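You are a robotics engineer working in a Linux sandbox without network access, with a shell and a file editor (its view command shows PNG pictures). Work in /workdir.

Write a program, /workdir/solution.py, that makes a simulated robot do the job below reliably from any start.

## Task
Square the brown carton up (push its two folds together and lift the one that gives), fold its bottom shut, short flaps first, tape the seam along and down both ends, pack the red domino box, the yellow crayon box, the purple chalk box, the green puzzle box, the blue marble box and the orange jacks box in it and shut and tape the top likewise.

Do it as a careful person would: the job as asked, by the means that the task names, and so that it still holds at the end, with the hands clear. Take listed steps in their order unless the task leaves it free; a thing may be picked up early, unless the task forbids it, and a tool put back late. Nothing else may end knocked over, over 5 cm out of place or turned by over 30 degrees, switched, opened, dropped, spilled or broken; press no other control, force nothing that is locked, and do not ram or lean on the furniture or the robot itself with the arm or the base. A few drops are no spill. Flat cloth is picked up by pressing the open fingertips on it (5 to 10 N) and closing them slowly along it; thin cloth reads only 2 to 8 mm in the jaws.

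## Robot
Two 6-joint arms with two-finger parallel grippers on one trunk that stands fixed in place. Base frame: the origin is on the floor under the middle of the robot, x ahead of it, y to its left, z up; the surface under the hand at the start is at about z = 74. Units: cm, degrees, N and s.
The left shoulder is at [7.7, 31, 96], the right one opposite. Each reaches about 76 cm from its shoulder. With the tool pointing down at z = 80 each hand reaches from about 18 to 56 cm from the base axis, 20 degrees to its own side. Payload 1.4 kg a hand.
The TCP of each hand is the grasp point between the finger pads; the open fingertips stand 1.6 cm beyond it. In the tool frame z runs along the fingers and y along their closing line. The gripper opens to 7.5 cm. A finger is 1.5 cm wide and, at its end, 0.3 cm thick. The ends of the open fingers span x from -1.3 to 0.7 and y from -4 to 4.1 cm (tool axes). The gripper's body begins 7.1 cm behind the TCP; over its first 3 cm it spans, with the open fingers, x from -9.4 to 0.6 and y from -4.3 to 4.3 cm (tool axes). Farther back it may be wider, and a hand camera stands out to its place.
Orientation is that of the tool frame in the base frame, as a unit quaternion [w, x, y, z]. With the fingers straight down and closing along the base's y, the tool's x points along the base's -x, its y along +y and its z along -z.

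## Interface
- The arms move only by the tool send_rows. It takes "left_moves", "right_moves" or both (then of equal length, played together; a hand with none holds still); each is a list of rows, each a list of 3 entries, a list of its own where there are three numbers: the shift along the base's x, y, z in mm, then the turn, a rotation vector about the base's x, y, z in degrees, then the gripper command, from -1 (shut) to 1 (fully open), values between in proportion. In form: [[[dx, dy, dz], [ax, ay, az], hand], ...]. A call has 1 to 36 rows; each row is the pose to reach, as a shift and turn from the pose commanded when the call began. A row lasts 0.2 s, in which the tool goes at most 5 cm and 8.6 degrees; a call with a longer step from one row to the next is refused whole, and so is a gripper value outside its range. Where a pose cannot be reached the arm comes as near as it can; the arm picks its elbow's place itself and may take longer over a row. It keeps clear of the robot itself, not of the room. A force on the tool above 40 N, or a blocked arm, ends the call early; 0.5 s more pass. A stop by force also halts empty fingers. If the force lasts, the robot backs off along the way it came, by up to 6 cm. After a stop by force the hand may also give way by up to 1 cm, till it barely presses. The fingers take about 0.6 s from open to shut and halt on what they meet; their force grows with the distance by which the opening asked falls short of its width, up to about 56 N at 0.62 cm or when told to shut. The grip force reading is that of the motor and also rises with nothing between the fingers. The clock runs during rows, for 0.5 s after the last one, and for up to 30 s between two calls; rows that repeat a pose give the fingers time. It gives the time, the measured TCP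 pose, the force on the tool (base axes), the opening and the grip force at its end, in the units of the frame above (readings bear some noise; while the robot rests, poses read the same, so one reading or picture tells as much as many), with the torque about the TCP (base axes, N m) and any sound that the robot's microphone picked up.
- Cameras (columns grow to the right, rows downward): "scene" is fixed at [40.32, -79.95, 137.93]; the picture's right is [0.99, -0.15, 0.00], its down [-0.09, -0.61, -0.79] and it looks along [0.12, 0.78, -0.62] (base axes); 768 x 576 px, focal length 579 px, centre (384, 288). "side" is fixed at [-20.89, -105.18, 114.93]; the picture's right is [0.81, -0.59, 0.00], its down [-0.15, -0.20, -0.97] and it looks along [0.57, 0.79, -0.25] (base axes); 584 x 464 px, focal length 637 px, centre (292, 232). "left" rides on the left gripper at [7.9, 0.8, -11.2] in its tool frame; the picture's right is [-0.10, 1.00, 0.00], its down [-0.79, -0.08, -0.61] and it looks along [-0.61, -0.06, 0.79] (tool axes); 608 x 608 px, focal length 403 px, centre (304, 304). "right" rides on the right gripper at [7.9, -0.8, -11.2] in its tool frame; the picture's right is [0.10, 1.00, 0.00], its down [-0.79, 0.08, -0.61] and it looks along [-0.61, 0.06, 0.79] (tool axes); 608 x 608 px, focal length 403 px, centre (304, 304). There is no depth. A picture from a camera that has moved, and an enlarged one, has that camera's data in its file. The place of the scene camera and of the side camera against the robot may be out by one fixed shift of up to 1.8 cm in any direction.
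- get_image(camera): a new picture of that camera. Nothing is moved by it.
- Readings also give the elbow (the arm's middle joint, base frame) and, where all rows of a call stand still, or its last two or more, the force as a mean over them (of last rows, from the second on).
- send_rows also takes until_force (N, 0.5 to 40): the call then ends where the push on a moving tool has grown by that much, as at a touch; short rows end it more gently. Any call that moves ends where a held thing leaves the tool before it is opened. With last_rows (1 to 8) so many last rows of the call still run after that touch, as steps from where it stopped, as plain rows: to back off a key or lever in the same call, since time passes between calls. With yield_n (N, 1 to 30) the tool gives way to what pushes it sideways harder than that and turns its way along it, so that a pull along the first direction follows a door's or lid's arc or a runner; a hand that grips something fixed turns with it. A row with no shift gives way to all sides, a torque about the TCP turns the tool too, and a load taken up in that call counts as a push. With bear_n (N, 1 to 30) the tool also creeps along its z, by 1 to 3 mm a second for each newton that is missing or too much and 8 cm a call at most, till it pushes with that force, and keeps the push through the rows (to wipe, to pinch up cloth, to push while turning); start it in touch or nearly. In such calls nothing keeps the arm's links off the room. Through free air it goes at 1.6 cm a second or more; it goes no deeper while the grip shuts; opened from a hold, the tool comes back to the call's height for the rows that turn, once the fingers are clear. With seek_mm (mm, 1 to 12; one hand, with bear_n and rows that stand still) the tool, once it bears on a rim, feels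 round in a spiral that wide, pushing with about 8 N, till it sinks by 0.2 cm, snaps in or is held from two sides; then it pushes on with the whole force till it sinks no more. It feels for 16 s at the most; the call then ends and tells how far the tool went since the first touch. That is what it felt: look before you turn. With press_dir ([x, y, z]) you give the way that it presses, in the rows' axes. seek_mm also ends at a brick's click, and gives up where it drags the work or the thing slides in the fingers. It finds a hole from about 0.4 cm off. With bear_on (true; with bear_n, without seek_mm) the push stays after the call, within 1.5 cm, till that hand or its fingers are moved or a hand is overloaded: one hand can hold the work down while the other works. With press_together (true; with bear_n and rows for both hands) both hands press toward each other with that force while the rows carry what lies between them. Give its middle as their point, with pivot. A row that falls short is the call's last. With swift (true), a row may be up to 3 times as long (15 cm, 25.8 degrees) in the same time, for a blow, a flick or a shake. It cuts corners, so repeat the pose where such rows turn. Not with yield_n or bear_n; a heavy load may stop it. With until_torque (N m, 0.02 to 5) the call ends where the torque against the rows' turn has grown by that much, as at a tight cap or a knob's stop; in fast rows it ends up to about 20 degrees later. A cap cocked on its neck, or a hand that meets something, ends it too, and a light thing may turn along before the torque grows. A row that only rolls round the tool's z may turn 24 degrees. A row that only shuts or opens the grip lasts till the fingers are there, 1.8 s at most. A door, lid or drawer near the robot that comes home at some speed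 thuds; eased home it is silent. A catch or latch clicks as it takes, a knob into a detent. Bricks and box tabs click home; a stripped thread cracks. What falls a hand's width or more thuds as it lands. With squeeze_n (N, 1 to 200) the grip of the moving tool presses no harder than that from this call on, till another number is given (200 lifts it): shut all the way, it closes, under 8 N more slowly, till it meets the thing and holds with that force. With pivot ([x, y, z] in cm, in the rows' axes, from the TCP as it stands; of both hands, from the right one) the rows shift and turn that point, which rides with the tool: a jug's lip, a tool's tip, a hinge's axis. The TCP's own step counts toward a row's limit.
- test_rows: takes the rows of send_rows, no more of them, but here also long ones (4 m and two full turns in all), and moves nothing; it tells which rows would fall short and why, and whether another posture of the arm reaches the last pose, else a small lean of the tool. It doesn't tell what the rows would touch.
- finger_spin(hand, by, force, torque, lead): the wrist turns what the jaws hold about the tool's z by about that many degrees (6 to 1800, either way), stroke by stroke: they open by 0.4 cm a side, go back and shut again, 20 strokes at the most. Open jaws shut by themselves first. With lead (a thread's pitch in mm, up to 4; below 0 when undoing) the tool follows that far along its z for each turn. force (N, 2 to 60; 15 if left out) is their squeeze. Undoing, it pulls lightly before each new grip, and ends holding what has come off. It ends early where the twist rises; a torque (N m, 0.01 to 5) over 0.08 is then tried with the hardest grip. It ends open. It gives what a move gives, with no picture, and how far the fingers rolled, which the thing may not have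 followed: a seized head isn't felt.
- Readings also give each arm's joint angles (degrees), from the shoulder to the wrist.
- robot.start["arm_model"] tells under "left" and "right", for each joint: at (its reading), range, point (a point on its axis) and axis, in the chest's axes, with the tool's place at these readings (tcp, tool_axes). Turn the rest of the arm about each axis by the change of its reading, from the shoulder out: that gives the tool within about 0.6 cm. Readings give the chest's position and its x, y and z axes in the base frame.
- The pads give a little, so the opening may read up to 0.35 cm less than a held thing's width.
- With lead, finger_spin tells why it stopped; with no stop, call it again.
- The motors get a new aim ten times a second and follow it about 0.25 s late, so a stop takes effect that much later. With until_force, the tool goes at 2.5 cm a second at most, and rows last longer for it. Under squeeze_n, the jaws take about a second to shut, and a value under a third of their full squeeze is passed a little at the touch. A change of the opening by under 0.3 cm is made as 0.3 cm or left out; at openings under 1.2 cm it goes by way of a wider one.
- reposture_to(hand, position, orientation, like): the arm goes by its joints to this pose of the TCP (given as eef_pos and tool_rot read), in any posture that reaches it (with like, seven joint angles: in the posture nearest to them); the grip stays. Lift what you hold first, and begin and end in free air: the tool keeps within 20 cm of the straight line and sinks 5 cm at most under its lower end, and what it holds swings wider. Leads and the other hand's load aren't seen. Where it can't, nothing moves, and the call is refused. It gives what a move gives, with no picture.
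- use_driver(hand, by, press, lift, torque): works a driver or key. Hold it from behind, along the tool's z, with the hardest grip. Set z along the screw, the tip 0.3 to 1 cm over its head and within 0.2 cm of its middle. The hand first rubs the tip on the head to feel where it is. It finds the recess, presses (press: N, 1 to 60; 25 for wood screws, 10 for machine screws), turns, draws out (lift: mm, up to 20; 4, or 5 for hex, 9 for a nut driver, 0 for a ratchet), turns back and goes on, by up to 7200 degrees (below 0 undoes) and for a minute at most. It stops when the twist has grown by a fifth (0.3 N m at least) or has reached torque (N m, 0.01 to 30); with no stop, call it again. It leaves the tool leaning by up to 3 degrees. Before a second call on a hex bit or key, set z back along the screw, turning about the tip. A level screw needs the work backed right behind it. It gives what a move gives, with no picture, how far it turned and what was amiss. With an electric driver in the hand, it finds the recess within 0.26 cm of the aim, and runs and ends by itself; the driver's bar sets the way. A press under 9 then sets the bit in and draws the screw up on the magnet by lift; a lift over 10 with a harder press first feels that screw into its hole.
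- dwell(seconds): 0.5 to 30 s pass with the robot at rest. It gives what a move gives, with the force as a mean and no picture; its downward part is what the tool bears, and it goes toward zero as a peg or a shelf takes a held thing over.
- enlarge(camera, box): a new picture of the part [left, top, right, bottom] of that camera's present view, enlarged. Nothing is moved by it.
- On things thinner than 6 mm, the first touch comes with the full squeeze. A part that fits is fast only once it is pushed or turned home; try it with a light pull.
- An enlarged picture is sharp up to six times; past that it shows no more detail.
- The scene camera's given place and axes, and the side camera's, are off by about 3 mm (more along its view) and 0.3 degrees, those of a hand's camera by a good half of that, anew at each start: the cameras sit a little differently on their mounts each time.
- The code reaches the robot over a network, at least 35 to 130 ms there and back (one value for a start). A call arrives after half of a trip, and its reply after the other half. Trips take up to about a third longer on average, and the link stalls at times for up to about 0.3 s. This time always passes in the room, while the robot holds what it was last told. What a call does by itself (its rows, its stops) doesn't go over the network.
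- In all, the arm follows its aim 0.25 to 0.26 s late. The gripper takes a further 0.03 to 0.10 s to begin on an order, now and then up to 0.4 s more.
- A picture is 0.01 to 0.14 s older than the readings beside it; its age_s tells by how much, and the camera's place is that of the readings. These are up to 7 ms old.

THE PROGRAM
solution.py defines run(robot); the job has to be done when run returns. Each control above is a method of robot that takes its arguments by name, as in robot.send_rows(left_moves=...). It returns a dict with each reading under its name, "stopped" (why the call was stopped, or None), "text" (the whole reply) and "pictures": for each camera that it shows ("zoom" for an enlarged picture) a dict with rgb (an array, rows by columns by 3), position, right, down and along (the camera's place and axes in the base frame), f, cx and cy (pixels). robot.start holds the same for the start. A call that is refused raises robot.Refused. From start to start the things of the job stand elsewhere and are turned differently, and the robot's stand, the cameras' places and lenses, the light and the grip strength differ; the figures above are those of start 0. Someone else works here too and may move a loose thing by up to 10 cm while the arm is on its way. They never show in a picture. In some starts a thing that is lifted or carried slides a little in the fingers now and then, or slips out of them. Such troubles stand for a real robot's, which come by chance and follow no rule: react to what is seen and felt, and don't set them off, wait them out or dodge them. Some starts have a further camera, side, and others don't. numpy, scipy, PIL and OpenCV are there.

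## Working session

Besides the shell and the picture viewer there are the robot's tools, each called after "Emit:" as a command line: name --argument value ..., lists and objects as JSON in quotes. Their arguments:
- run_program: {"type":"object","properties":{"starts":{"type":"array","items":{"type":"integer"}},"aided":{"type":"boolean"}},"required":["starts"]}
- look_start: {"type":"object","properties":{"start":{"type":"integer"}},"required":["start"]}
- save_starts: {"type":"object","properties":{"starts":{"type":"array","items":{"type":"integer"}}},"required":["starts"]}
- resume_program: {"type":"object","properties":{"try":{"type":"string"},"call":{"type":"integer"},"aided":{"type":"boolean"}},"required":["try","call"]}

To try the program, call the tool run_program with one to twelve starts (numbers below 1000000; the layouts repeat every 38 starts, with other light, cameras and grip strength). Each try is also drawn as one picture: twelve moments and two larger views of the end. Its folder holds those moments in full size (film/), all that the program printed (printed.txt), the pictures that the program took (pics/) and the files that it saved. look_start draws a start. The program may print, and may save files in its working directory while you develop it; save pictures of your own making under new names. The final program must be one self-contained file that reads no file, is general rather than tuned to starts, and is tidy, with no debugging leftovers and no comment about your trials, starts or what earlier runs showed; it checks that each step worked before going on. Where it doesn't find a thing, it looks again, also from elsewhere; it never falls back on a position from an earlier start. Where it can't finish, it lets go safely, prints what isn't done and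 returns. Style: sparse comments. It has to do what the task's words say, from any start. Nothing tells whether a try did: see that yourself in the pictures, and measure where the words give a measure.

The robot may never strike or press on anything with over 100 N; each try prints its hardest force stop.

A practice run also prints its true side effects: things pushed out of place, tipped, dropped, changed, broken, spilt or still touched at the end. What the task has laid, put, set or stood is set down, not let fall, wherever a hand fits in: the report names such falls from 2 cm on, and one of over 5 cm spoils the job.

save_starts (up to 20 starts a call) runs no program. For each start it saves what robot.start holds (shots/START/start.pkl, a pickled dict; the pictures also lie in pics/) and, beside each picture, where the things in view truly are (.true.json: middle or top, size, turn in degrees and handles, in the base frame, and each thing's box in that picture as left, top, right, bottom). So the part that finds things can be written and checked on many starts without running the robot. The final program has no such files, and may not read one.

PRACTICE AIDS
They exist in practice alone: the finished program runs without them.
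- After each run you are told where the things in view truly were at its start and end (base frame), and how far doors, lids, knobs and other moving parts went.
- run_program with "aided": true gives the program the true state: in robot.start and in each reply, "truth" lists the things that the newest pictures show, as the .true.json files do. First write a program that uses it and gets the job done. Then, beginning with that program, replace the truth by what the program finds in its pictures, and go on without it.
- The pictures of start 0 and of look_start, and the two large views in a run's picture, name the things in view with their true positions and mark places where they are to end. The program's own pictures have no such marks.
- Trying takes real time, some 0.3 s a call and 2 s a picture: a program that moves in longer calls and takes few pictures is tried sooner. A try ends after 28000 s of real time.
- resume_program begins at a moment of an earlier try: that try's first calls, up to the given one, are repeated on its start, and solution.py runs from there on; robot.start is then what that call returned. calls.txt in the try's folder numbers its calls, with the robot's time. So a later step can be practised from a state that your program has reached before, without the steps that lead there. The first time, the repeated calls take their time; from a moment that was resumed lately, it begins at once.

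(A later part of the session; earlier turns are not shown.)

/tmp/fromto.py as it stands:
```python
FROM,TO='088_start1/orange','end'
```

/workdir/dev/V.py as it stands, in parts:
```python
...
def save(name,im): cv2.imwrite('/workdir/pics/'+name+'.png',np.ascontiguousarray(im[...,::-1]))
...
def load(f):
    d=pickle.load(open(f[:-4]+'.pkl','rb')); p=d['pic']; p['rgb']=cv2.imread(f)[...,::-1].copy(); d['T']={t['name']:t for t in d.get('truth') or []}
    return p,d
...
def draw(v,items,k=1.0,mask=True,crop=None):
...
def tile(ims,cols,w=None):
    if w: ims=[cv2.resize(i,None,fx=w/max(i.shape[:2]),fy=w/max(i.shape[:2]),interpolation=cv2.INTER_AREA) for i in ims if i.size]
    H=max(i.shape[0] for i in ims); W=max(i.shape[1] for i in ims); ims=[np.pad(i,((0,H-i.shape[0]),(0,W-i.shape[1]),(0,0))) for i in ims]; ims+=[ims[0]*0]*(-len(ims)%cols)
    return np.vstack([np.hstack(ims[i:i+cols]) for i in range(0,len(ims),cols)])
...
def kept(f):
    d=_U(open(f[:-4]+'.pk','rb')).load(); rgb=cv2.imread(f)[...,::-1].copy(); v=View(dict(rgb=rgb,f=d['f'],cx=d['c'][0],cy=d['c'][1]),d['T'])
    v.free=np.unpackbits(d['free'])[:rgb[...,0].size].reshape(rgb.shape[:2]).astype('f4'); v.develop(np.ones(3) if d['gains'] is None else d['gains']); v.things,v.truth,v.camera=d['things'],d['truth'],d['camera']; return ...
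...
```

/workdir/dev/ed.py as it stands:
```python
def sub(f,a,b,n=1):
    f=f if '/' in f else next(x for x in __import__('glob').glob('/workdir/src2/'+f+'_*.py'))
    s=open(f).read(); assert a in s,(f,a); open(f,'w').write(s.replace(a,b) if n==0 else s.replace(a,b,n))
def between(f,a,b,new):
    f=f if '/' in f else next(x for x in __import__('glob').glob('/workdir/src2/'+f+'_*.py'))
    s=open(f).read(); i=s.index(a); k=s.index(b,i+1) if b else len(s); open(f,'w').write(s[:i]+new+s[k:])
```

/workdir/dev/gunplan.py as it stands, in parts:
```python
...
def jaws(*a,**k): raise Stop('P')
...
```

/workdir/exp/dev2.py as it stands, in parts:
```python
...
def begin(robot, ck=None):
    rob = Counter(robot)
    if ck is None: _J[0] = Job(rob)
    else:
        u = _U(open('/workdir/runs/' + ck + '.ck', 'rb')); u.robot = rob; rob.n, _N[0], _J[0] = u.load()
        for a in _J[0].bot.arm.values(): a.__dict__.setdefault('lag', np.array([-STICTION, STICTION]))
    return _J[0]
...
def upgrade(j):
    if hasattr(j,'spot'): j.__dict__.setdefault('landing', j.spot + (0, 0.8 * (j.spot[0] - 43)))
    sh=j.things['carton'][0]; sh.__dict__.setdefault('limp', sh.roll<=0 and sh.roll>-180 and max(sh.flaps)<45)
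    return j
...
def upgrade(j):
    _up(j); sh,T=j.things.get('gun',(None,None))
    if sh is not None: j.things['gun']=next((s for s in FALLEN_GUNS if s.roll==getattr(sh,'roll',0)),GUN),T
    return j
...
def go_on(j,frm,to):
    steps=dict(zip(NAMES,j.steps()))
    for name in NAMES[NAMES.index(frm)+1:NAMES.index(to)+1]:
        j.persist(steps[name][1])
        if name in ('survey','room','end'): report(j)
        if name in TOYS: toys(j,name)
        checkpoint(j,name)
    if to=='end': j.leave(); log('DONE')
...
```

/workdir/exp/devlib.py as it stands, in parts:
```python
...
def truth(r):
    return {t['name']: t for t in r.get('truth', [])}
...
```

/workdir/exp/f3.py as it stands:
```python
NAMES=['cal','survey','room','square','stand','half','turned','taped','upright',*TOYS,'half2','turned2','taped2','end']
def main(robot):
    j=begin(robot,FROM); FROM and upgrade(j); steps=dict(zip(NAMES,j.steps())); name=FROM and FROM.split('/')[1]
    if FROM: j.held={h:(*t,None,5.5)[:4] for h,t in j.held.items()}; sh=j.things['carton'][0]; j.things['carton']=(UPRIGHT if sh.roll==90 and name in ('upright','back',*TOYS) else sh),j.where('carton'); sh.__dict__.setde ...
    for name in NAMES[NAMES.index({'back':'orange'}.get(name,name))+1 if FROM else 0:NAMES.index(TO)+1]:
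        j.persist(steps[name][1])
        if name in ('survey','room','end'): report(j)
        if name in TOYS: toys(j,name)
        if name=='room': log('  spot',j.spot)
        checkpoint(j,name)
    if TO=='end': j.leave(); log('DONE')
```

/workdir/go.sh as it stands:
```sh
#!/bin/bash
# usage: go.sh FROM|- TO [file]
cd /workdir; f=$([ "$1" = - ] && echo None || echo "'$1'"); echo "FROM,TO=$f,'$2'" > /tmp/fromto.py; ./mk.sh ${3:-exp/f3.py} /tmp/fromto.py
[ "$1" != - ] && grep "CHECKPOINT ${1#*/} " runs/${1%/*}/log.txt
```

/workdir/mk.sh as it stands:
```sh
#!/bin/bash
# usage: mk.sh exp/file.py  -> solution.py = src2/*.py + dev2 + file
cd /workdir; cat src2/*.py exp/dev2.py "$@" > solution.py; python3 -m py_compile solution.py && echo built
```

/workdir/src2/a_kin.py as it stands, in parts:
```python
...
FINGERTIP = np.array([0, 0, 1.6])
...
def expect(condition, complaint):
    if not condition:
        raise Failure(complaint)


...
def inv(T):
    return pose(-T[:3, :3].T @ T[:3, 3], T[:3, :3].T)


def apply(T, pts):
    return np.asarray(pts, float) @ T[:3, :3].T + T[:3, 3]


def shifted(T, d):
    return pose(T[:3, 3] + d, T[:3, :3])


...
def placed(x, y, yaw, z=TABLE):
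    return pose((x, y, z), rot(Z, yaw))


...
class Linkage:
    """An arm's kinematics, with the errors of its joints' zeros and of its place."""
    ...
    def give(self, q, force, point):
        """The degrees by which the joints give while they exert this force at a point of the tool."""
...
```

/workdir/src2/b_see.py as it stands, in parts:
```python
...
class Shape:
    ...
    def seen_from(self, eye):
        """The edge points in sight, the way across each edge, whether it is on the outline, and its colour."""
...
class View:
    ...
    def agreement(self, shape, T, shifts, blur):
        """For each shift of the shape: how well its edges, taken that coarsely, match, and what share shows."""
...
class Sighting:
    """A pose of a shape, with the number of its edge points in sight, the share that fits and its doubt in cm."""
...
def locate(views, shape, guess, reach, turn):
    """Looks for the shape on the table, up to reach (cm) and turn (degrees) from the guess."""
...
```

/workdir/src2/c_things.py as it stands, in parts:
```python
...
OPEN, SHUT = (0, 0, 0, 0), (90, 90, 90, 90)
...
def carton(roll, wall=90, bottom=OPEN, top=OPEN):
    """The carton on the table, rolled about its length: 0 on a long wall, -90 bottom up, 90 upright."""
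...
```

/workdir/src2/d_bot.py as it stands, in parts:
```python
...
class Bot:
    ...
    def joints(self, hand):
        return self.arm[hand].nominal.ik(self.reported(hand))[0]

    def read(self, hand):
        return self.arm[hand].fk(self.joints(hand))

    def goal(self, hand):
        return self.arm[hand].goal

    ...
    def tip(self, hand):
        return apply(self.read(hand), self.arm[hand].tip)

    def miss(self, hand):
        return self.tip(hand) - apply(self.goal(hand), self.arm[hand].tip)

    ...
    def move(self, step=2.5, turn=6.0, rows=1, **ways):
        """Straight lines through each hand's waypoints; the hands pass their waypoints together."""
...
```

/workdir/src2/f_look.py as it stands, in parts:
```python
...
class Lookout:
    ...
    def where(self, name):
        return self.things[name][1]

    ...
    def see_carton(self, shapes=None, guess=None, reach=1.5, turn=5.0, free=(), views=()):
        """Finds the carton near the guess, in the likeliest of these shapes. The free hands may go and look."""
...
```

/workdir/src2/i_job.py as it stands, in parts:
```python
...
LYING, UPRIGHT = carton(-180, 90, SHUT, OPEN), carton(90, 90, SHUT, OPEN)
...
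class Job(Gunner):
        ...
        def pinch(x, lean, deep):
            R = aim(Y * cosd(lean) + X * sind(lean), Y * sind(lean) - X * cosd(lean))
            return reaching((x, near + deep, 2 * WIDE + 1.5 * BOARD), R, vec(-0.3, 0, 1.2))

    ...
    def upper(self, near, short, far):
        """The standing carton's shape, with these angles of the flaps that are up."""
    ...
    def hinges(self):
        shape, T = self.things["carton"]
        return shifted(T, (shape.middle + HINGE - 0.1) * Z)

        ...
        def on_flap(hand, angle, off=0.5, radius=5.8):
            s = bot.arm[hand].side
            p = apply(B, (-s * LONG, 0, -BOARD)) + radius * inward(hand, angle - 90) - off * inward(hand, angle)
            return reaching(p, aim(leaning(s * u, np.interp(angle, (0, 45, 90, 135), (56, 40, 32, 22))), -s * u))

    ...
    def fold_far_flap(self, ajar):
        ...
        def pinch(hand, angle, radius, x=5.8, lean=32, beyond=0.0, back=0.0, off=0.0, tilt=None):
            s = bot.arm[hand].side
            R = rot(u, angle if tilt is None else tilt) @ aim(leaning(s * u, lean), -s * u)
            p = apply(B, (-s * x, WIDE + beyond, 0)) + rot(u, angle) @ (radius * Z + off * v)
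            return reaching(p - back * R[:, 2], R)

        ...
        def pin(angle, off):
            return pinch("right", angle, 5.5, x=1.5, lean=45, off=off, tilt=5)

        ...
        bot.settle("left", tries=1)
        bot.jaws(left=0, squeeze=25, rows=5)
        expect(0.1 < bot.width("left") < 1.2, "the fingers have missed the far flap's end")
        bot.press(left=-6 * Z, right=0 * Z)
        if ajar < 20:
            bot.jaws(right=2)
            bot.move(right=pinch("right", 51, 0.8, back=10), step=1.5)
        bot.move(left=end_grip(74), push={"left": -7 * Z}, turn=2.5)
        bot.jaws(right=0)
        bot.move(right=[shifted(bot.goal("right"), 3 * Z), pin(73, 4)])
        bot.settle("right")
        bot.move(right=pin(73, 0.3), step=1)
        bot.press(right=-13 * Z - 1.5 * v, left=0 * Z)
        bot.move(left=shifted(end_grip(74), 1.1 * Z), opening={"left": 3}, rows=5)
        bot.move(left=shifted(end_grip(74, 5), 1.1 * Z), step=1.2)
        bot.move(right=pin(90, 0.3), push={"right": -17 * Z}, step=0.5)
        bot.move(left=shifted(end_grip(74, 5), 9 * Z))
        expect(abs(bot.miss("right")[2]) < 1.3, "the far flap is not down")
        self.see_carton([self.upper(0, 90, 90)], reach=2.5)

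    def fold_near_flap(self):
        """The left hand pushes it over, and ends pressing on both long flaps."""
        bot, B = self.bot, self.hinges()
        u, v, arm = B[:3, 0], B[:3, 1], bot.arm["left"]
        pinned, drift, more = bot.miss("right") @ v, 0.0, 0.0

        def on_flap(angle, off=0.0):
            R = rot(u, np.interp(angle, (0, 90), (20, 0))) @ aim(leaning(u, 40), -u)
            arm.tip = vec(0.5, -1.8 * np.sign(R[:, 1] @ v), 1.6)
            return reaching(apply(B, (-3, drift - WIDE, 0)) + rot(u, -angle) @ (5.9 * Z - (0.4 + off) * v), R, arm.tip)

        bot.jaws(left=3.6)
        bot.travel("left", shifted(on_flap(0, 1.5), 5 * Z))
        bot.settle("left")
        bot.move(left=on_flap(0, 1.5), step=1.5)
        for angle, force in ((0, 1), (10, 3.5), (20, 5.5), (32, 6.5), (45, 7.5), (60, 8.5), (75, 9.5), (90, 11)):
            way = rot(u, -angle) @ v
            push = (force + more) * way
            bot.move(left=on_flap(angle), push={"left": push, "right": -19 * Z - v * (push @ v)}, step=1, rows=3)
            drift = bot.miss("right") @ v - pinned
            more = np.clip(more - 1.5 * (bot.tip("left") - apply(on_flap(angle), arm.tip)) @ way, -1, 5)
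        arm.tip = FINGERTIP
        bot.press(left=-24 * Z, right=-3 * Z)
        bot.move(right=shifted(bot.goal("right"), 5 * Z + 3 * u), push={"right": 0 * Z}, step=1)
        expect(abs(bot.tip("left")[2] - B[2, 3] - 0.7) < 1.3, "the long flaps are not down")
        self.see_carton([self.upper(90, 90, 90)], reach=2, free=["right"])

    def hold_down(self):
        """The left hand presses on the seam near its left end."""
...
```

```bash
cd /workdir && cat > dev/flap1.py <<'EOF'
exec(open('/workdir/dev/V.py').read())
R='/workdir/runs/094_start1/'
def views(*ns): return [kept(glob.glob(R+f's{n:03d}_*.png')[0]) for n in ns]
def up(near,short,far): return carton(90, 90, SHUT, (far, short, near, short))
ims=[]
for ns,T,true in (((188,189,190),placed(43.5,-13.6,-88),(0,86,42)),((183,184),placed(41.5,-13.1,-98),(11,88,53)),((208,209),placed(40.2,-9.6,-91),(0,86,46)),((240,241,242),placed(42.5,-13.2,-95),(0,88,53))):
    vs=views(*ns); print(ns,true,{k[13:]:t['now'] for k,t in vs[0].truth.items() if 'top flap' in k})
    for f in (true,(0,0,0),(0,65,0),(0,70,40),(0,75,53),(0,90,90),(25,75,53),(53,85,53),(90,90,90)):
        t=time.time(); s=locate(vs,up(*f),T,2,6); print('   ',f,f'{s.merit:.2f} sh{s.share:.2f} sc{s.score:.2f} n{s.count}',s.T[:2,3],f'{time.time()-t:.1f}s')
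        if f==true: ims+=[draw(v,[(s.shape,s.T)],crop=30) for v in vs]
save('a',tile(ims,5,330))
EOF
python3 dev/flap1.py
```

```text
(188, 189, 190) (0, 86, 42) {'right top flap': 88.5, 'left top flap': 83.9, 'back top flap': 42.0, 'front top flap': 1.2}
    (0, 86, 42) 1.12 sh0.69 sc0.43 n890 [ 43.43 -13.62] 0.2s
    (0, 0, 0) 0.33 sh0.38 sc-0.06 n885 [ 43.5  -13.59] 0.2s
    (0, 65, 0) 0.58 sh0.50 sc0.08 n868 [ 43.43 -13.6 ] 0.2s
    (0, 70, 40) 0.91 sh0.60 sc0.31 n872 [ 43.42 -13.61] 0.2s
    (0, 75, 53) 0.85 sh0.59 sc0.26 n887 [ 43.45 -13.62] 0.2s
    (0, 90, 90) 1.04 sh0.67 sc0.37 n818 [ 43.5  -13.58] 0.2s
    (25, 75, 53) 0.70 sh0.52 sc0.18 n860 [ 43.44 -13.6 ] 0.2s
    (53, 85, 53) 0.77 sh0.57 sc0.20 n916 [ 43.44 -13.62] 0.2s
    (90, 90, 90) 0.93 sh0.62 sc0.31 n809 [ 43.46 -13.61] 0.2s
(183, 184) (11, 88, 53) {'right top flap': 88.8, 'left top flap': 87.6, 'back top flap': 53.1, 'front top flap': 10.9}
    (11, 88, 53) 1.17 sh0.68 sc0.48 n443 [ 41.47 -13.08] 0.2s
    (0, 0, 0) 0.30 sh0.34 sc-0.04 n512 [ 41.02 -13.16] 0.1s
    (0, 65, 0) 0.40 sh0.38 sc0.01 n505 [ 40.87 -13.24] 0.1s
    (0, 70, 40) 0.70 sh0.46 sc0.23 n485 [ 41.44 -13.21] 0.1s
    (0, 75, 53) 0.96 sh0.59 sc0.37 n469 [ 41.48 -13.03] 0.1s
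    (0, 90, 90) 0.96 sh0.57 sc0.39 n430 [ 41.42 -13.3 ] 0.1s
    (25, 75, 53) 0.99 sh0.61 sc0.38 n438 [ 41.48 -13.01] 0.1s
    (53, 85, 53) 1.15 sh0.68 sc0.47 n463 [ 41.49 -12.98] 0.1s
    (90, 90, 90) 1.03 sh0.52 sc0.51 n401 [ 41.48 -13.09] 0.1s
(208, 209) (0, 86, 46) {'right top flap': 88.6, 'left top flap': 84.3, 'back top flap': 46.2, 'front top flap': -1.1}
    (0, 86, 46) 1.09 sh0.70 sc0.39 n270 [40.22 -9.82] 0.2s
    (0, 0, 0) 0.92 sh0.67 sc0.25 n186 [ 40.15 -10.01] 0.1s
    (0, 65, 0) 0.72 sh0.62 sc0.10 n231 [40.17 -9.8 ] 0.1s
    (0, 70, 40) 0.93 sh0.65 sc0.28 n262 [40.17 -9.83] 0.1s
    (0, 75, 53) 0.88 sh0.61 sc0.27 n283 [40.18 -9.95] 0.1s
    (0, 90, 90) 0.87 sh0.63 sc0.25 n278 [40.19 -9.55] 0.1s
    (25, 75, 53) 0.80 sh0.53 sc0.26 n263 [40.2 -9.9] 0.1s
    (53, 85, 53) 0.72 sh0.55 sc0.17 n351 [40.21 -9.67] 0.1s
    (90, 90, 90) 0.67 sh0.56 sc0.11 n271 [40.18 -9.85] 0.1s
(240, 241, 242) (0, 88, 53) {'right top flap': 88.7, 'left top flap': 85.6, 'back top flap': 53.5, 'front top flap': 1.4}
    (0, 88, 53) 1.11 sh0.61 sc0.50 n802 [ 42.49 -13.1 ] 0.2s
    (0, 0, 0) 0.46 sh0.40 sc0.06 n791 [ 42.51 -13.32] 0.2s
    (0, 65, 0) 0.55 sh0.44 sc0.11 n786 [ 42.41 -13.08] 0.2s
    (0, 70, 40) 0.87 sh0.52 sc0.36 n804 [ 42.5  -13.19] 0.2s
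    (0, 75, 53) 0.98 sh0.56 sc0.42 n815 [ 42.5  -13.24] 0.2s
    (0, 90, 90) 1.03 sh0.58 sc0.44 n761 [ 42.46 -13.09] 0.2s
    (25, 75, 53) 0.83 sh0.51 sc0.32 n747 [ 42.52 -13.16] 0.2s
    (53, 85, 53) 0.86 sh0.52 sc0.33 n835 [ 42.54 -13.15] 0.2s
    (90, 90, 90) 0.88 sh0.54 sc0.34 n742 [ 42.56 -13.19] 0.1s
```

View /workdir/pics/a.png

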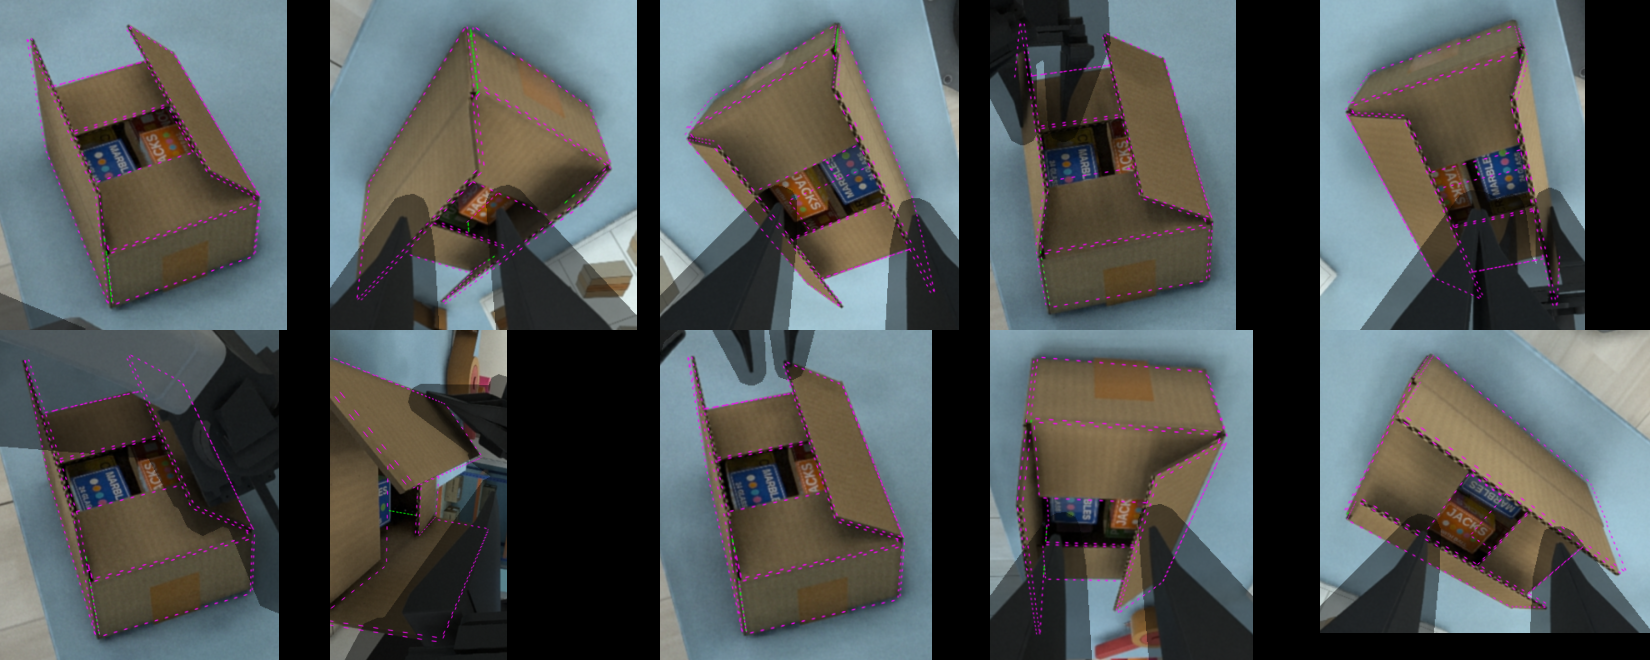

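```bash
cd /workdir && for s in 0 1 2 3 4 5 6 7 8; do d=$(ls -d runs/088_start$s 2>/dev/null) || continue; echo "== $s"; grep "fold_far_flap\|fold_near_flap" $d/log.txt | head -2 | sed 's/.*:[0-9]* (/(/' | cut -c1-150; grep ">fold_near_flap" $d/trace.txt | head -10 | tail -9 | python3 -c "
import sys,re
L=[re.findall(r'e\[([^\]]*)\]',l) for l in sys.stdin]
print(' l',[x[0].split()[0]+'/'+x[0].split()[2] for x in L if x]); print(' r',[x[-1].split()[0] for x in L if x])"; done
```

```text
== 1
(44.1,-12.8,-88)->(41.5,-13.3,-94) r-90 w90 n406 sh0.61 sc0.39 v2 | [33.9, -12.3, 86.1] yaw -94.0 tilt 90 wall 88.8 bbf=90 btf=-3 lbf=90 rbf=90
(41.5,-13.3,-94)->(41.6,-14.0,-94) r-90 w90 n553 sh0.74 sc0.41 v2 | [34.2, -12.4, 86.1] yaw -94.0 tilt 90 wall 87.4 bbf=90 fbf=90 lbf=90 rbf=90
 l ['0.1/0.3', '0.1/0.2', '-0.1/0.3', '0.1/0.2', '0.4/-0.1', '0.6/-0.6', '0.3/-0.6', '-0./0.8', '-0.2/0.1']
 r ['-1.1', '-1.1', '-1.2', '-1.2', '-1.2', '-1.2', '-1.2', '-1.', '-0.6']
== 2
(43.6,-13.0,-88)->(42.3,-13.0,-88) r-90 w90 n171 sh0.84 sc0.57 v1 | [34.6, -13.2, 86.1] yaw -89.0 tilt 90 wall 89.3 bbf=90 lbf=90 rbf=90
(42.3,-13.0,-88)->(42.3,-13.7,-88) r-90 w90 n368 sh0.55 sc0.40 v2 | [34.5, -13.1, 86.1] yaw -89.0 tilt 90 wall 87.4 bbf=90 fbf=90 lbf=90 rbf=90
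 l ['0.4/0.3', '0.3/0.3', '0.1/0.4', '-0.2/0.7', '0.9/0.1', '1./-0.1', '1./-0.7', '0.6/-0.', '0.4/-0.2']
 r ['-0.', '-0.', '-0.2', '-0.1', '-0.1', '-0.1', '0.', '0.1', '0.3']
== 3
(43.6,-13.1,-89)->(41.8,-12.3,-93) r-90 w90 n265 sh0.81 sc0.37 v1 | [33.9, -12.0, 86.1] yaw -92.0 tilt 90 wall 89.7 bbf=90 lbf=90 rbf=90
(41.8,-12.3,-93)->(41.9,-12.3,-93) r-90 w90 n338 sh0.86 sc0.58 v1 | [34.1, -12.0, 86.1] yaw -92.0 tilt 90 wall 89.7 bbf=90 fbf=90 lbf=90 rbf=90
 l ['0.2/-0.1', '0./-0.1', '-0.3/-0.', '-0.2/0.1', '0.3/-0.2', '0.5/-0.9', '0.3/-1.4', '-0.2/-0.1', '-0.4/-0.5']
 r ['-0.', '-0.2', '-0.2', '-0.1', '-0.1', '-0.1', '-0.', '0.2', '0.4']
== 4
(44.0,-12.9,-90)->(41.5,-10.9,-92) r-90 w90 n316 sh0.57 sc0.33 v2 | [34.2, -11.0, 86.1] yaw -93.0 tilt 90 wall 87.5 bbf=90 btf=-3 lbf=90 rbf=90
(41.5,-10.9,-92)->(41.7,-11.0,-94) r-90 w90 n289 sh0.61 sc0.37 v2 | [34.2, -11.0, 86.1] yaw -93.0 tilt 90 wall 87.5 bbf=90 fbf=90 lbf=90 rbf=90
 l ['0.1/0.3', '-0./0.2', '-0.2/0.2', '0.1/0.1', '0.4/-0.2', '0.4/-0.5', '0.2/-0.7', '-0.1/-0.6', '-0.3/-0.9']
 r ['-0.3', '-0.4', '-0.5', '-0.5', '-0.5', '-0.5', '-0.4', '-0.4', '-0.1']
== 5
 l []
 r []
== 6
 l []
 r []
== 7
(43.6,-11.7,-89)->(40.9,-9.9,-92) r-90 w90 n257 sh0.46 sc0.24 v2 | [33.1, -10.0, 86.1] yaw -92.0 tilt 90 wall 88.5 bbf=90 btf=-2 lbf=90 rbf=90
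(40.9,-9.9,-92)->(40.8,-10.1,-92) r-90 w90 n436 sh0.76 sc0.30 v2 | [33.2, -10.0, 86.1] yaw -92.0 tilt 90 wall 88.5 bbf=90 fbf=90 lbf=90 rbf=90
 l ['0.3/0.3', '0.1/0.3', '-0.1/0.4', '-0./0.4', '0.8/-0.1', '0.7/-0.3', '0.6/-0.8', '0.3/-0.6', '0.1/-0.9']
 r ['-0.', '-0.1', '-0.1', '-0.', '-0.', '0.', '0.', '0.2', '0.4']
== 8
(43.8,-13.2,-89)->(42.2,-12.0,-88) r-90 w90 n272 sh0.83 sc0.37 v1 | [34.5, -12.2, 86.1] yaw -88.0 tilt 90 wall 89.3 bbf=90 lbf=90 rbf=90
(42.2,-12.0,-88)->(42.2,-12.0,-88) r-90 w90 n333 sh0.88 sc0.47 v1 | [34.6, -12.2, 86.1] yaw -88.0 tilt 90 wall 89.3 bbf=90 fbf=90 lbf=90 rbf=90
 l ['0./0.3', '0.1/0.2', '-0.1/0.3', '0.1/0.2', '0.7/-0.2', '0.6/-0.5', '0.5/-0.9', '0.1/-0.6', '-0.1/-0.8']
 r ['-0.6', '-0.8', '-0.7', '-0.7', '-0.8', '-0.8', '-0.7', '-0.5', '-0.4']
```

```bash
cd /workdir && cat > dev/force.py <<'EOF'
exec(open('/workdir/dev/V.py').read())
run,h=sys.argv[1:3]; ns=set(range(int(sys.argv[3]),int(sys.argv[4])+1)); f=open(f'/workdir/runs/{run}/joints.pk','rb'); L=Linkage(h)
while True:
    try: n,name,k,d=pickle.load(f)
    except EOFError: break
    if n in ns:
        qc,q,way,trim,push,w=d[h]; A=np.column_stack([L.give(q,e,FINGERTIP) for e in np.eye(3)]); F=np.linalg.lstsq(A,qc-q,rcond=None)[0]
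        print(n,'q',q.round(0),'lead',(qc-q).round(1),'F',F.round(1),'res',(qc-q-A@F).round(1),'push',push.round(0))
EOF
grep ">fold_near_flap" runs/088_start1/trace.txt | head -3 | cut -c1-20; python3 dev/force.py 094_start1 right 1099 1130; a=$(grep ">fold_near_flap" runs/088_start1/trace.txt | head -1 | cut -d' ' -f1); python3 dev/force.py 088_start1 right $((a-8)) $((a+5)); sed -n '/def give/,/def eased/p' src2/a_kin.py; grep -n "^STIFF\|^STICTION\|^Q_" src2/a_kin.py
```

```text
296 fold_and_tape:21
297 fold_and_tape:21
299 fold_and_tape:21
1099 q [  9.  26. 105.  31.  47. -74.] lead [ 0.1 -0.1 -8.5  9.2 -0.8 -0.1] F [-8.2 -9.  13.3] res [ 1.8  3.  -8.1  1.6  0.5 -1.6] push [0. 0. 0.]
1100 q [  9.  26. 106.  30.  47. -74.] lead [ 0.4  0.1  0.3  0.5 -1.2  0.3] F [-0.5  1.4 -0.4] res [-0.1 -0.   0.1 -0.  -0.   0.1] push [ -1.   0. -13.]
1101 q [  9.  26. 106.  30.  47. -74.] lead [0.6 3.6 3.  6.1 5.3 1. ] F [ -1.5   1.  -12.8] res [ 0.2 -0.2  0.1 -0.1  0.1  0.3] push [ -1.   0. -13.]
1102 q [  9.  27. 106.  29.  47. -74.] lead [0.5 3.2 2.8 6.2 5.4 0.9] F [ -1.8   0.1 -11.6] res [ 0.3 -0.2  0.1 -0.   0.1  0.2] push [ -1.   0. -13.]
1103 q [  9.  27. 108.  27.  47. -74.] lead [0.5 3.3 1.1 8.5 5.3 0.9] F [-3.6 -1.8 -9.1] res [ 0.6  0.4 -1.6  0.3  0.2 -0.2] push [ -0.  -0. -17.]
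1104 q [  9.  27. 108.  27.  47. -74.] lead [0.4 5.3 4.1 4.1 7.9 0.7] F [  1.7   3.1 -19.9] res [-0.3 -0.2  0.7 -0.2 -0.1  0.5] push [ -0.  -0. -17.]
1106 q [  9.  27. 108.  27.  47. -74.] lead [0.4 5.3 4.1 4.1 7.9 0.7] F [  1.7   3.1 -19.9] res [-0.3 -0.2  0.7 -0.2 -0.1  0.5] push [ -0.  -0. -17.]
1108 q [  9.  27. 108.  27.  47. -74.] lead [0.4 5.4 3.9 4.4 7.8 0.6] F [  1.5   3.  -19.9] res [-0.3 -0.   0.4 -0.1 -0.1  0.4] push [ -0.  -0. -17.]
1109 q [  9.  27. 108.  27.  47. -74.] lead [0.5 5.4 4.  4.2 7.9 0.7] F [  1.6   3.  -20. ] res [-0.2 -0.1  0.5 -0.2 -0.   0.4] push [ -0.  -0. -17.]
1111 q [  9.  27. 109.  26.  46. -74.] lead [0.3 5.5 3.7 5.6 8.4 0.5] F [  1.    2.1 -19.3] res [-0.1  0.   0.1 -0.  -0.   0.1] push [ -0.  -0. -17.]
1112 q [  9.  27. 108.  26.  46. -74.] lead [0.3 5.4 3.8 5.5 8.4 0.7] F [  1.    2.  -19.3] res [-0.1 -0.   0.2 -0.1 -0.   0.3] push [ -0.  -0. -17.]
1113 q [  9.  27. 108.  26.  46. -74.] lead [0.3 5.4 3.8 5.5 8.4 0.7] F [  1.    2.  -19.3] res [-0.1 -0.   0.3 -0.1 -0.   0.2] push [ -0.  -0. -17.]
1114 q [  9.  27. 108.  26.  46. -74.] lead [0.3 5.4 3.8 5.6 8.4 0.6] F [  1.    2.  -19.2] res [-0.2  0.   0.2 -0.1 -0.   0.2] push [ -0.  -0. -17.]
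1118 q [  9.  27. 109.  26.  46. -74.] lead [0.2 5.2 3.6 5.4 8.5 0.6] F [  0.9   1.6 -18.7] res [-0.1  0.   0.2 -0.1 -0.   0.2] push [ -1.   0. -19.]
1121 q [  9.  27. 109.  29.  44. -73.] lead [ 0.   6.   3.8  4.  11.5  0. ] F [  1.3   1.4 -21.9] res [-0.2  0.1  0.1 -0.  -0.1  0.1] push [ -3.   0. -19.]
1124 q [  9.  27. 109.  32.  43. -73.] lead [ 0.   5.9  3.9  3.7 11.7  0.2] F [  0.3   1.5 -21.9] res [-0.3  0.1  0.2 -0.1 -0.1  0.3] push [ -4.   1. -19.]
1127 q [  9.  27. 109.  33.  42. -73.] lead [ 0.1  5.8  3.8  3.4 11.4  0.2] F [ -0.    1.8 -21.5] res [-0.3  0.2  0.1 -0.1 -0.1  0.3] push [ -5.   1. -19.]
1130 q [  9.  27. 110.  33.  42. -72.] lead [ 0.3  5.7  3.5  3.5 11.5  0.2] F [ -0.2   1.7 -21.3] res [-0.2  0.2 -0.1 -0.  -0.   0.3] push [ -5.   1. -19.]
288 q [ 10.  20.  97.  48.  50. -78.] lead [ 0.3  9.2  4.2  5.6  6.6 -2.3] F [  1.8   7.  -28. ] res [-1.5  1.4 -1.2  0.7 -0.6 -2.7] push [ -0.  -0. -17.]
290 q [ 10.  20.  97.  48.  50. -78.] lead [ 0.3  9.2  4.2  5.6  6.6 -2.3] F [  1.8   7.  -28. ] res [-1.5  1.4 -1.2  0.7 -0.6 -2.7] push [ -0.  -0. -17.]
292 q [ 10.  20.  97.  48.  50. -78.] lead [ 0.3  9.2  4.2  5.6  6.6 -2.3] F [  1.8   7.  -28. ] res [-1.5  1.4 -1.2  0.7 -0.6 -2.7] push [ -0.  -0. -17.]
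294 q [ 10.  20.  97.  47.  50. -78.] lead [ 0.3  9.4  4.   5.9  6.6 -2.4] F [  1.8   6.9 -27.9] res [-1.5  1.6 -1.5  0.7 -0.6 -2.9] push [ -0.  -0. -17.]
295 q [ 10.  20.  97.  47.  50. -78.] lead [ 0.3  9.4  3.9  5.9  6.6 -2.4] F [  1.8   6.9 -27.9] res [-1.5  1.6 -1.5  0.7 -0.6 -2.9] push [ -0.  -0. -17.]
296 q [ 10.  20.  97.  47.  50. -78.] lead [ 0.3  9.4  3.9  5.9  6.6 -2.4] F [  1.8   6.9 -27.9] res [-1.5  1.6 -1.5  0.7 -0.6 -2.9] push [ -0.  -0. -17.]
297 q [ 10.  20.  97.  47.  50. -78.] lead [ 0.2  9.6  3.6  5.9  6.6 -2. ] F [  1.7   6.8 -27.8] res [-1.5  1.8 -1.8  0.7 -0.6 -2.5] push [ -1.   0. -19.]
299 q [ 10.  20.  97.  47.  50. -78.] lead [ 0.3 10.2  4.1  7.8  7.3 -1.8] F [  0.8   6.8 -29.9] res [-1.5  1.9 -2.   0.7 -0.6 -2.6] push [ -3.   0. -19.]
301 q [ 10.  20.  97.  47.  50. -78.] lead [ 0.5 10.3  4.6 10.3  6.6 -1.3] F [ -1.2   7.  -30. ] res [-1.6  1.9 -1.9  0.7 -0.6 -2.6] push [ -5.   0. -19.]
    def give(self, q, force, point):
        """The degrees by which the joints give while they exert this force at a point of the tool."""
        s = self.side
        shoulder, elbow, pitch, wrist, T = self.chain(q)
        across = rot(Z, -s * q[0])[:, 1]
        axes = [-s * Z, across, across, across, s * np.cross(across, unit(pitch - wrist)), -s * T[:3, 2]]
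        places = [self.base, shoulder, elbow, pitch, wrist, wrist]
        torque = np.einsum("ij,ij->i", axes, np.cross(apply(T, point) - places, force)) / 100
        return np.degrees(torque / STIFFNESS)

    def eased(self, T, point=FINGERTIP, margin=3.0):
19:Q_LOW = np.array([-148.0, -88, 2, -88, 2, -118])
20:Q_HIGH = np.array([173.0, 118, 175, 88, 178, 118])
23:STIFFNESS = np.array([80.0, 80, 80, 10, 10, 10])  # N m/rad
24:STICTION = np.array([0.3, 1.2, 0.7, 0.9, 1.1, 1.0])  # degrees
```

```bash
cd /workdir && cat > dev/flap2.py <<'EOF'
exec(open('/workdir/dev/V.py').read())
from multiprocessing import Pool
def up(roll,near,short,far): return carton(-90, 90, (near, short, far, short), OPEN) if roll<0 else carton(90, 90, SHUT, (far, short, near, short))
def groups(run):
    fs=sorted(f for f in glob.glob(run+'/s*.png') if 'snap' not in f); i=0
    while i<len(fs):
        if 'see_carton_scene' in fs[i]:
            k=i+1
            while k<len(fs) and ('see_carton_left' in fs[k] or 'see_carton_right' in fs[k]): k+=1
            if k<len(fs): yield fs[i:k],fs[k]
            i=k
        else: i+=1
def one(a):
    fs,nxt=a
    try: sh,T=kept(nxt).things['carton']
    except Exception as e: return None
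    if abs(sh.roll)!=90 or T[1,0]>-.9: return None
    vs=[kept(f) for f in fs]; tr={k[13:]:t for k,t in vs[0].truth.items() if k.startswith('brown carton ') and 'flap' in k}
    end='bottom' if sh.roll<0 else 'top'; L=[tr.get(f'{s} {end} flap') for s in ('front','back')]; S=[tr.get(f'{s} {end} flap') for s in ('left','right')]
    if not all(L) : return None
    L.sort(key=lambda t:t['centre'][0]); true=(L[0]['now'],np.mean([s['now'] for s in S if s] or [90]),L[1]['now'])
    t0=time.time(); cache={}
    def merit(f):
        if f not in cache: cache[f]=Sighting(vs,up(sh.roll,*f),T,(0.3,0.2)).merit
        return cache[f]
    best=max([(0,0,0),(0,65,0),(0,85,50),(0,90,90),(50,85,50),(90,90,90)],key=merit)
    for i in (2,0,1,2,0):
        best=max((best[:i]+(a,)+best[i+1:] for a in (0,10,20,30,40,48,56,65,75,83,90)),key=merit)
    return fs[0][14:29]+fs[0].split('/')[-1][:4],len(fs),sh.roll,tuple(int(round(x)) for x in true),best,merit(best),merit(sh.flaps),sh.flaps,time.time()-t0
if __name__=='__main__':
    jobs=[g for r in sorted(glob.glob('/workdir/runs/088_*')+glob.glob('/workdir/runs/09[14]_*')) for g in groups(r)]
    res=[r for r in Pool(8).map(one,jobs) if r]; print(len(jobs),len(res),np.mean([r[-1] for r in res]))
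    for r in res:
        d=np.abs(np.array(r[3])-r[4]); 
        if d[0]>15 or d[2]>15 or (d[1]>20 and r[3][0]<60) or r[5]-r[6]>.08: print(r[0],r[1],r[2],'true',r[3],'best',r[4],'%.2f'%r[5],'assumed',r[7],'%.2f'%r[6])
EOF
nproc; time python3 dev/flap2.py
```

```text
2
172 113 7.416467227766999
088_start1/s045s045 1 -90 true (0, 63, -1) best (0, 30, 0) 1.42 assumed (0, 65, 0) 1.29
088_start1/s046s046 2 -90 true (0, 90, 90) best (0, 0, 40) 1.17 assumed (0, 90, 90) 1.00
088_start1/s062s062 1 -90 true (90, 90, 90) best (20, 40, 90) 1.30 assumed (90, 90, 90) 1.24
088_start1/s063s063 3 -90 true (90, 90, 90) best (30, 90, 90) 0.86 assumed (90, 90, 90) 0.82
088_start1/s098s098 3 -90 true (90, 90, 90) best (83, 90, 90) 0.93 assumed (90, 90, 90) 0.82
088_start1/s102s102 2 -90 true (90, 90, 90) best (30, 90, 90) 0.94 assumed (90, 90, 90) 0.83
088_start1/s128s128 2 90 true (1, 0, -1) best (0, 0, 30) 1.17 assumed (0, 0, 0) 1.17
088_start1/s142s142 2 90 true (0, -1, 1) best (83, 0, 90) 1.20 assumed (0, 0, 0) 1.10
088_start1/s153s153 2 90 true (0, -1, 1) best (90, 0, 90) 1.24 assumed (0, 0, 0) 1.17
088_start1/s161s161 2 90 true (-1, 0, 1) best (90, 0, 90) 1.32 assumed (0, 0, 0) 1.17
088_start1/s172s172 3 90 true (-1, 65, 0) best (0, 0, 0) 1.01 assumed (0, 65, 0) 0.98
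088_start1/s179s179 1 90 true (-1, 65, 2) best (90, 65, 0) 1.30 assumed (0, 65, 0) 1.26
088_start1/s181s181 2 90 true (10, 87, 52) best (10, 90, 48) 1.33 assumed (90, 90, 90) 1.20
088_start1/s186s186 3 90 true (0, 86, 43) best (0, 83, 90) 1.07 assumed (90, 90, 90) 0.90
088_start1/s192s192 3 90 true (0, 86, 43) best (0, 83, 40) 1.30 assumed (90, 90, 90) 0.99
088_start1/s204s204 1 90 true (0, 128, 42) best (48, 30, 30) 0.07 assumed (90, 90, 90) -0.15
088_start1/s205s205 1 90 true (0, 128, 42) best (20, 30, 90) 1.44 assumed (90, 90, 90) 1.34
088_start1/s206s206 3 90 true (-1, 86, 42) best (0, 83, 40) 1.02 assumed (0, 70, 40) 0.93
088_start2/s051s051 2 -90 true (90, 90, 90) best (30, 90, 90) 1.06 assumed (90, 90, 90) 0.96
088_start2/s060s060 1 -90 true (90, 90, 90) best (30, 83, 90) 0.39 assumed (90, 90, 90) 0.09
088_start2/s092s092 1 -90 true (90, 90, 90) best (90, 75, 90) 1.10 assumed (90, 90, 90) 1.01
088_start2/s094s094 2 -90 true (90, 90, 90) best (48, 90, 90) 0.81 assumed (90, 90, 90) 0.74
088_start2/s096s096 1 -90 true (90, 90, 90) best (90, 75, 90) 1.01 assumed (90, 90, 90) 0.92
088_start2/s103s103 3 -90 true (90, 90, 90) best (75, 90, 90) 0.93 assumed (90, 90, 90) 0.82
088_start2/s115s115 3 -90 true (90, 90, 90) best (30, 40, 0) -0.39 assumed (90, 90, 90) -0.45
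088_start2/s118s118 1 -90 true (90, 90, 90) best (30, 90, 90) 1.44 assumed (90, 90, 90) 1.37
088_start2/s119s119 3 -90 true (90, 90, 90) best (83, 90, 90) 0.76 assumed (90, 90, 90) 0.67
088_start2/s122s122 1 -90 true (90, 90, 90) best (30, 90, 90) 1.40 assumed (90, 90, 90) 1.26
088_start2/s145s145 1 -90 true (90, 90, 90) best (83, 20, 90) 0.99 assumed (90, 90, 90) 0.84
088_start2/s149s149 3 -90 true (90, 90, 90) best (83, 65, 40) -0.29 assumed (90, 90, 90) -0.33
088_start3/s045s045 1 -90 true (-1, 90, 90) best (90, 90, 30) 1.30 assumed (0, 90, 90) 1.18
088_start3/s054s054 1 -90 true (90, 90, 90) best (90, 30, 90) 1.46 assumed (90, 90, 90) 1.35
088_start4/s050s050 2 -90 true (-1, 90, 90) best (0, 0, 90) 0.98 assumed (0, 90, 90) 0.91
088_start4/s054s054 3 -90 true (53, 89, 53) best (48, 90, 90) 0.96 assumed (53, 85, 53) 1.00
088_start6/s045s045 3 -90 true (0, 0, 1) best (20, 10, 90) -0.10 assumed (0, 0, 0) -0.20
088_start6/s048s048 1 -90 true (0, 0, 1) best (48, 0, 83) 0.84 assumed (0, 0, 0) 0.78
088_start7/s044s044 3 -90 true (0, 64, 0) best (0, 20, 0) 1.04 assumed (0, 65, 0) 0.99
088_start7/s047s047 2 -90 true (-1, 90, 90) best (75, 83, 30) -0.17 assumed (0, 65, 0) -0.52
088_start7/s049s049 1 -90 true (-1, 90, 90) best (90, 90, 90) 1.09 assumed (0, 90, 90) 1.03
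088_start7/s057s057 3 -90 true (52, 87, 52) best (20, 0, 40) -0.66 assumed (90, 90, 90) -0.71
088_start7/s060s060 1 -90 true (52, 87, 52) best (10, 0, 10) -0.64 assumed (90, 90, 90) -0.72
088_start7/s061s061 3 -90 true (52, 87, 52) best (30, 0, 48) -0.66 assumed (90, 90, 90) -0.72
088_start7/s064s064 1 -90 true (52, 87, 52) best (10, 0, 20) -0.65 assumed (90, 90, 90) -0.72
088_start7/s065s065 3 -90 true (52, 87, 52) best (30, 0, 48) -0.66 assumed (90, 90, 90) -0.71
088_start8/s045s045 1 -90 true (-2, 90, 90) best (0, 90, 10) 1.20 assumed (0, 90, 90) 1.20
088_start8/s054s054 1 -90 true (90, 90, 90) best (10, 83, 56) 1.15 assumed (90, 90, 90) 1.06
088_start8/s086s086 2 -90 true (90, 90, 90) best (30, 83, 90) 1.10 assumed (90, 90, 90) 1.02
088_start8/s091s091 3 -90 true (90, 90, 90) best (83, 56, 83) -0.18 assumed (90, 90, 90) -0.28
091_start1/s172s172 1 90 true (-1, 0, 1) best (90, 0, 0) 1.34 assumed (0, 0, 0) 1.31
091_start1/s176s176 1 90 true (-1, 0, 1) best (83, 0, 0) 1.28 assumed (0, 0, 0) 1.26
094_start1/s170s170 1 90 true (-1, 65, 0) best (0, 30, 10) 1.45 assumed (0, 65, 0) 1.37
094_start1/s171s171 2 90 true (-1, 90, 90) best (0, 10, 65) 1.33 assumed (0, 90, 90) 1.00
094_start1/s183s183 2 90 true (11, 88, 53) best (40, 90, 56) 1.14 assumed (90, 90, 90) 1.04
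094_start1/s188s188 3 90 true (1, 86, 42) best (0, 90, 90) 1.04 assumed (90, 90, 90) 0.93
094_start1/s196s196 3 90 true (-1, 88, 37) best (0, 90, 40) 1.00 assumed (0, 70, 40) 0.86
094_start1/s208s208 2 90 true (-1, 86, 46) best (0, 10, 40) 1.37 assumed (0, 90, 90) 0.87
094_start1/s213s213 3 90 true (2, 86, 46) best (90, 90, 48) 1.04 assumed (90, 90, 90) 1.03
094_start1/s219s219 3 90 true (2, 86, 46) best (0, 90, 48) 1.16 assumed (90, 90, 90) 0.96
094_start1/s231s231 1 90 true (1, 90, 90) best (30, 90, 90) 1.06 assumed (90, 90, 90) 1.05
094_start1/s239s239 1 90 true (1, 90, 90) best (30, 90, 90) 1.21 assumed (90, 90, 90) 1.18
094_start1/s240s240 3 90 true (1, 87, 54) best (0, 90, 56) 1.07 assumed (0, 75, 53) 0.99
real	2m0.337s
user	3m52.002s
sys	0m2.063s
```

```bash
cd /workdir && cat > /tmp/e.py <<'EOF'
exec(open('/workdir/dev/ed.py').read())
sub('i','''            return pinch("right", angle, 5.5, x=1.5''','''            return pinch("right", angle, 5.0, x=1.5''')
sub('i','''        bot.jaws(right=0)
        bot.move(right=[shifted(bot.goal("right"), 3 * Z), pin(73, 4)])
''','''        bot.jaws(right=0)
        self.see_carton([self.upper(0, 90, 74)], reach=3.5, turn=10)
        B = self.hinges()
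        u, v = B[:3, 0], B[:3, 1]
        bot.move(right=[shifted(bot.goal("right"), 3 * Z), pin(73, 4)])
''')
sub('i','''        expect(abs(bot.miss("right")[2]) < 1.3, "the far flap is not down")
        self.see_carton([self.upper(0, 90, 90)], reach=2.5)
''','''        self.see_carton([self.upper(0, 90, 90)], reach=2.5)
        expect(self.pressing("right", 2.7, 2.5), "the far flap is not down")

    def pressing(self, hand, across, within):
        """Whether the fingertip lies on the shut flaps, this far beyond the seam."""
        _, y, z = apply(inv(self.hinges()), self.bot.tip(hand))
        return abs(y - across) < within and abs(z - 0.6) < 1.3
''')
sub('i','''        pinned, drift, more = bot.miss("right") @ v, 0.0, 0.0
''','''        pinned, drift, more, limp = bot.miss("right") @ v, 0.0, 0.0, self.things["carton"][0].limp
''')
sub('i','''            bot.move(left=on_flap(angle), push={"left": push, "right": -19 * Z - v * (push @ v)}, step=1, rows=3)
            drift = bot.miss("right") @ v - pinned
''','''            counter = -(push @ v) if limp else 0.5
            bot.move(left=on_flap(angle), push={"left": push, "right": counter * v - 19 * Z}, step=1, rows=3)
            drift = np.clip(bot.miss("right") @ v - pinned, -0.7, 2.5)
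''')
sub('i','''        expect(abs(bot.tip("left")[2] - B[2, 3] - 0.7) < 1.3, "the long flaps are not down")
        self.see_carton([self.upper(90, 90, 90)], reach=2, free=["right"])
''','''        self.see_carton([self.upper(90, 90, 90)], reach=2, free=["right"])
        expect(self.pressing("left", 0, 2), "the long flaps are not down")
''')
EOF
python3 /tmp/e.py; cat > dev/flap3.py <<'EOF'
exec(open('/workdir/dev/flap2.py').read().split("def one")[0])
H=[(0,0,0),(0,30,0),(0,65,0),(0,70,25),(0,85,42),(0,88,53),(25,88,53),(42,88,42),(53,88,53),(0,90,90),(90,90,90)]
def one(a):
    fs,nxt=a
    try: sh,T=kept(nxt).things['carton']
    except Exception as e: return None
    if abs(sh.roll)!=90 or T[1,0]>-.9: return None
    vs=[kept(f) for f in fs]; tr={k[13:]:t for k,t in vs[0].truth.items() if k.startswith('brown carton ') and 'flap' in k}
    end='bottom' if sh.roll<0 else 'top'; L=[tr.get(f'{s} {end} flap') for s in ('front','back')]; S=[tr.get(f'{s} {end} flap') for s in ('left','right')]
    if not all(L) : return None
    L.sort(key=lambda t:t['centre'][0]); true=(L[0]['now'],np.mean([s['now'] for s in S if s] or [90]),L[1]['now'])
    out=[]
    for f in H:
        s=Sighting(vs,up(sh.roll,*f),T,(0.4,0.3,0.2)); n=[len(s.shape.seen_from(apply(inv(s.T),v.T[:3,3]))[0]) for v in vs]
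        ag=sum(v.agreement(s.shape,s.T,np.zeros((1,3)),0.35)[0][0]*k for v,k in zip(vs,n))
        out.append((s.count,s.share*s.count,ag,s.merit))
    return fs[0][14:29],len(fs),sh.roll,tuple(int(round(x)) for x in true),np.array(out)
if __name__=='__main__':
    jobs=[g for r in sorted(glob.glob('/workdir/runs/088_*')+glob.glob('/workdir/runs/09[14]_*')) for g in groups(r)]
    res=[r for r in Pool(2).map(one,jobs) if r]; pickle.dump((H,res),open('/tmp/flap3.pk','wb'))
EOF
cat > exp/x1.py <<'EOF'
def main(robot):
    j=upgrade(begin(robot,FROM))
    j.held={h:(*t,None,5.5)[:4] for h,t in j.held.items()}
    j.things['carton']=UPRIGHT,j.where('carton'); UPRIGHT.__dict__.setdefault('flaps',(0,0,0))
    j.persist=lambda step: step()
    go_on(j,'orange',TO)
EOF
./go.sh 088_start1/orange end exp/x1.py; (python3 dev/flap3.py > /tmp/flap3.txt 2>&1 &)
```

```text
built
CHECKPOINT orange call 1024 t 1688.9 real 1587
```

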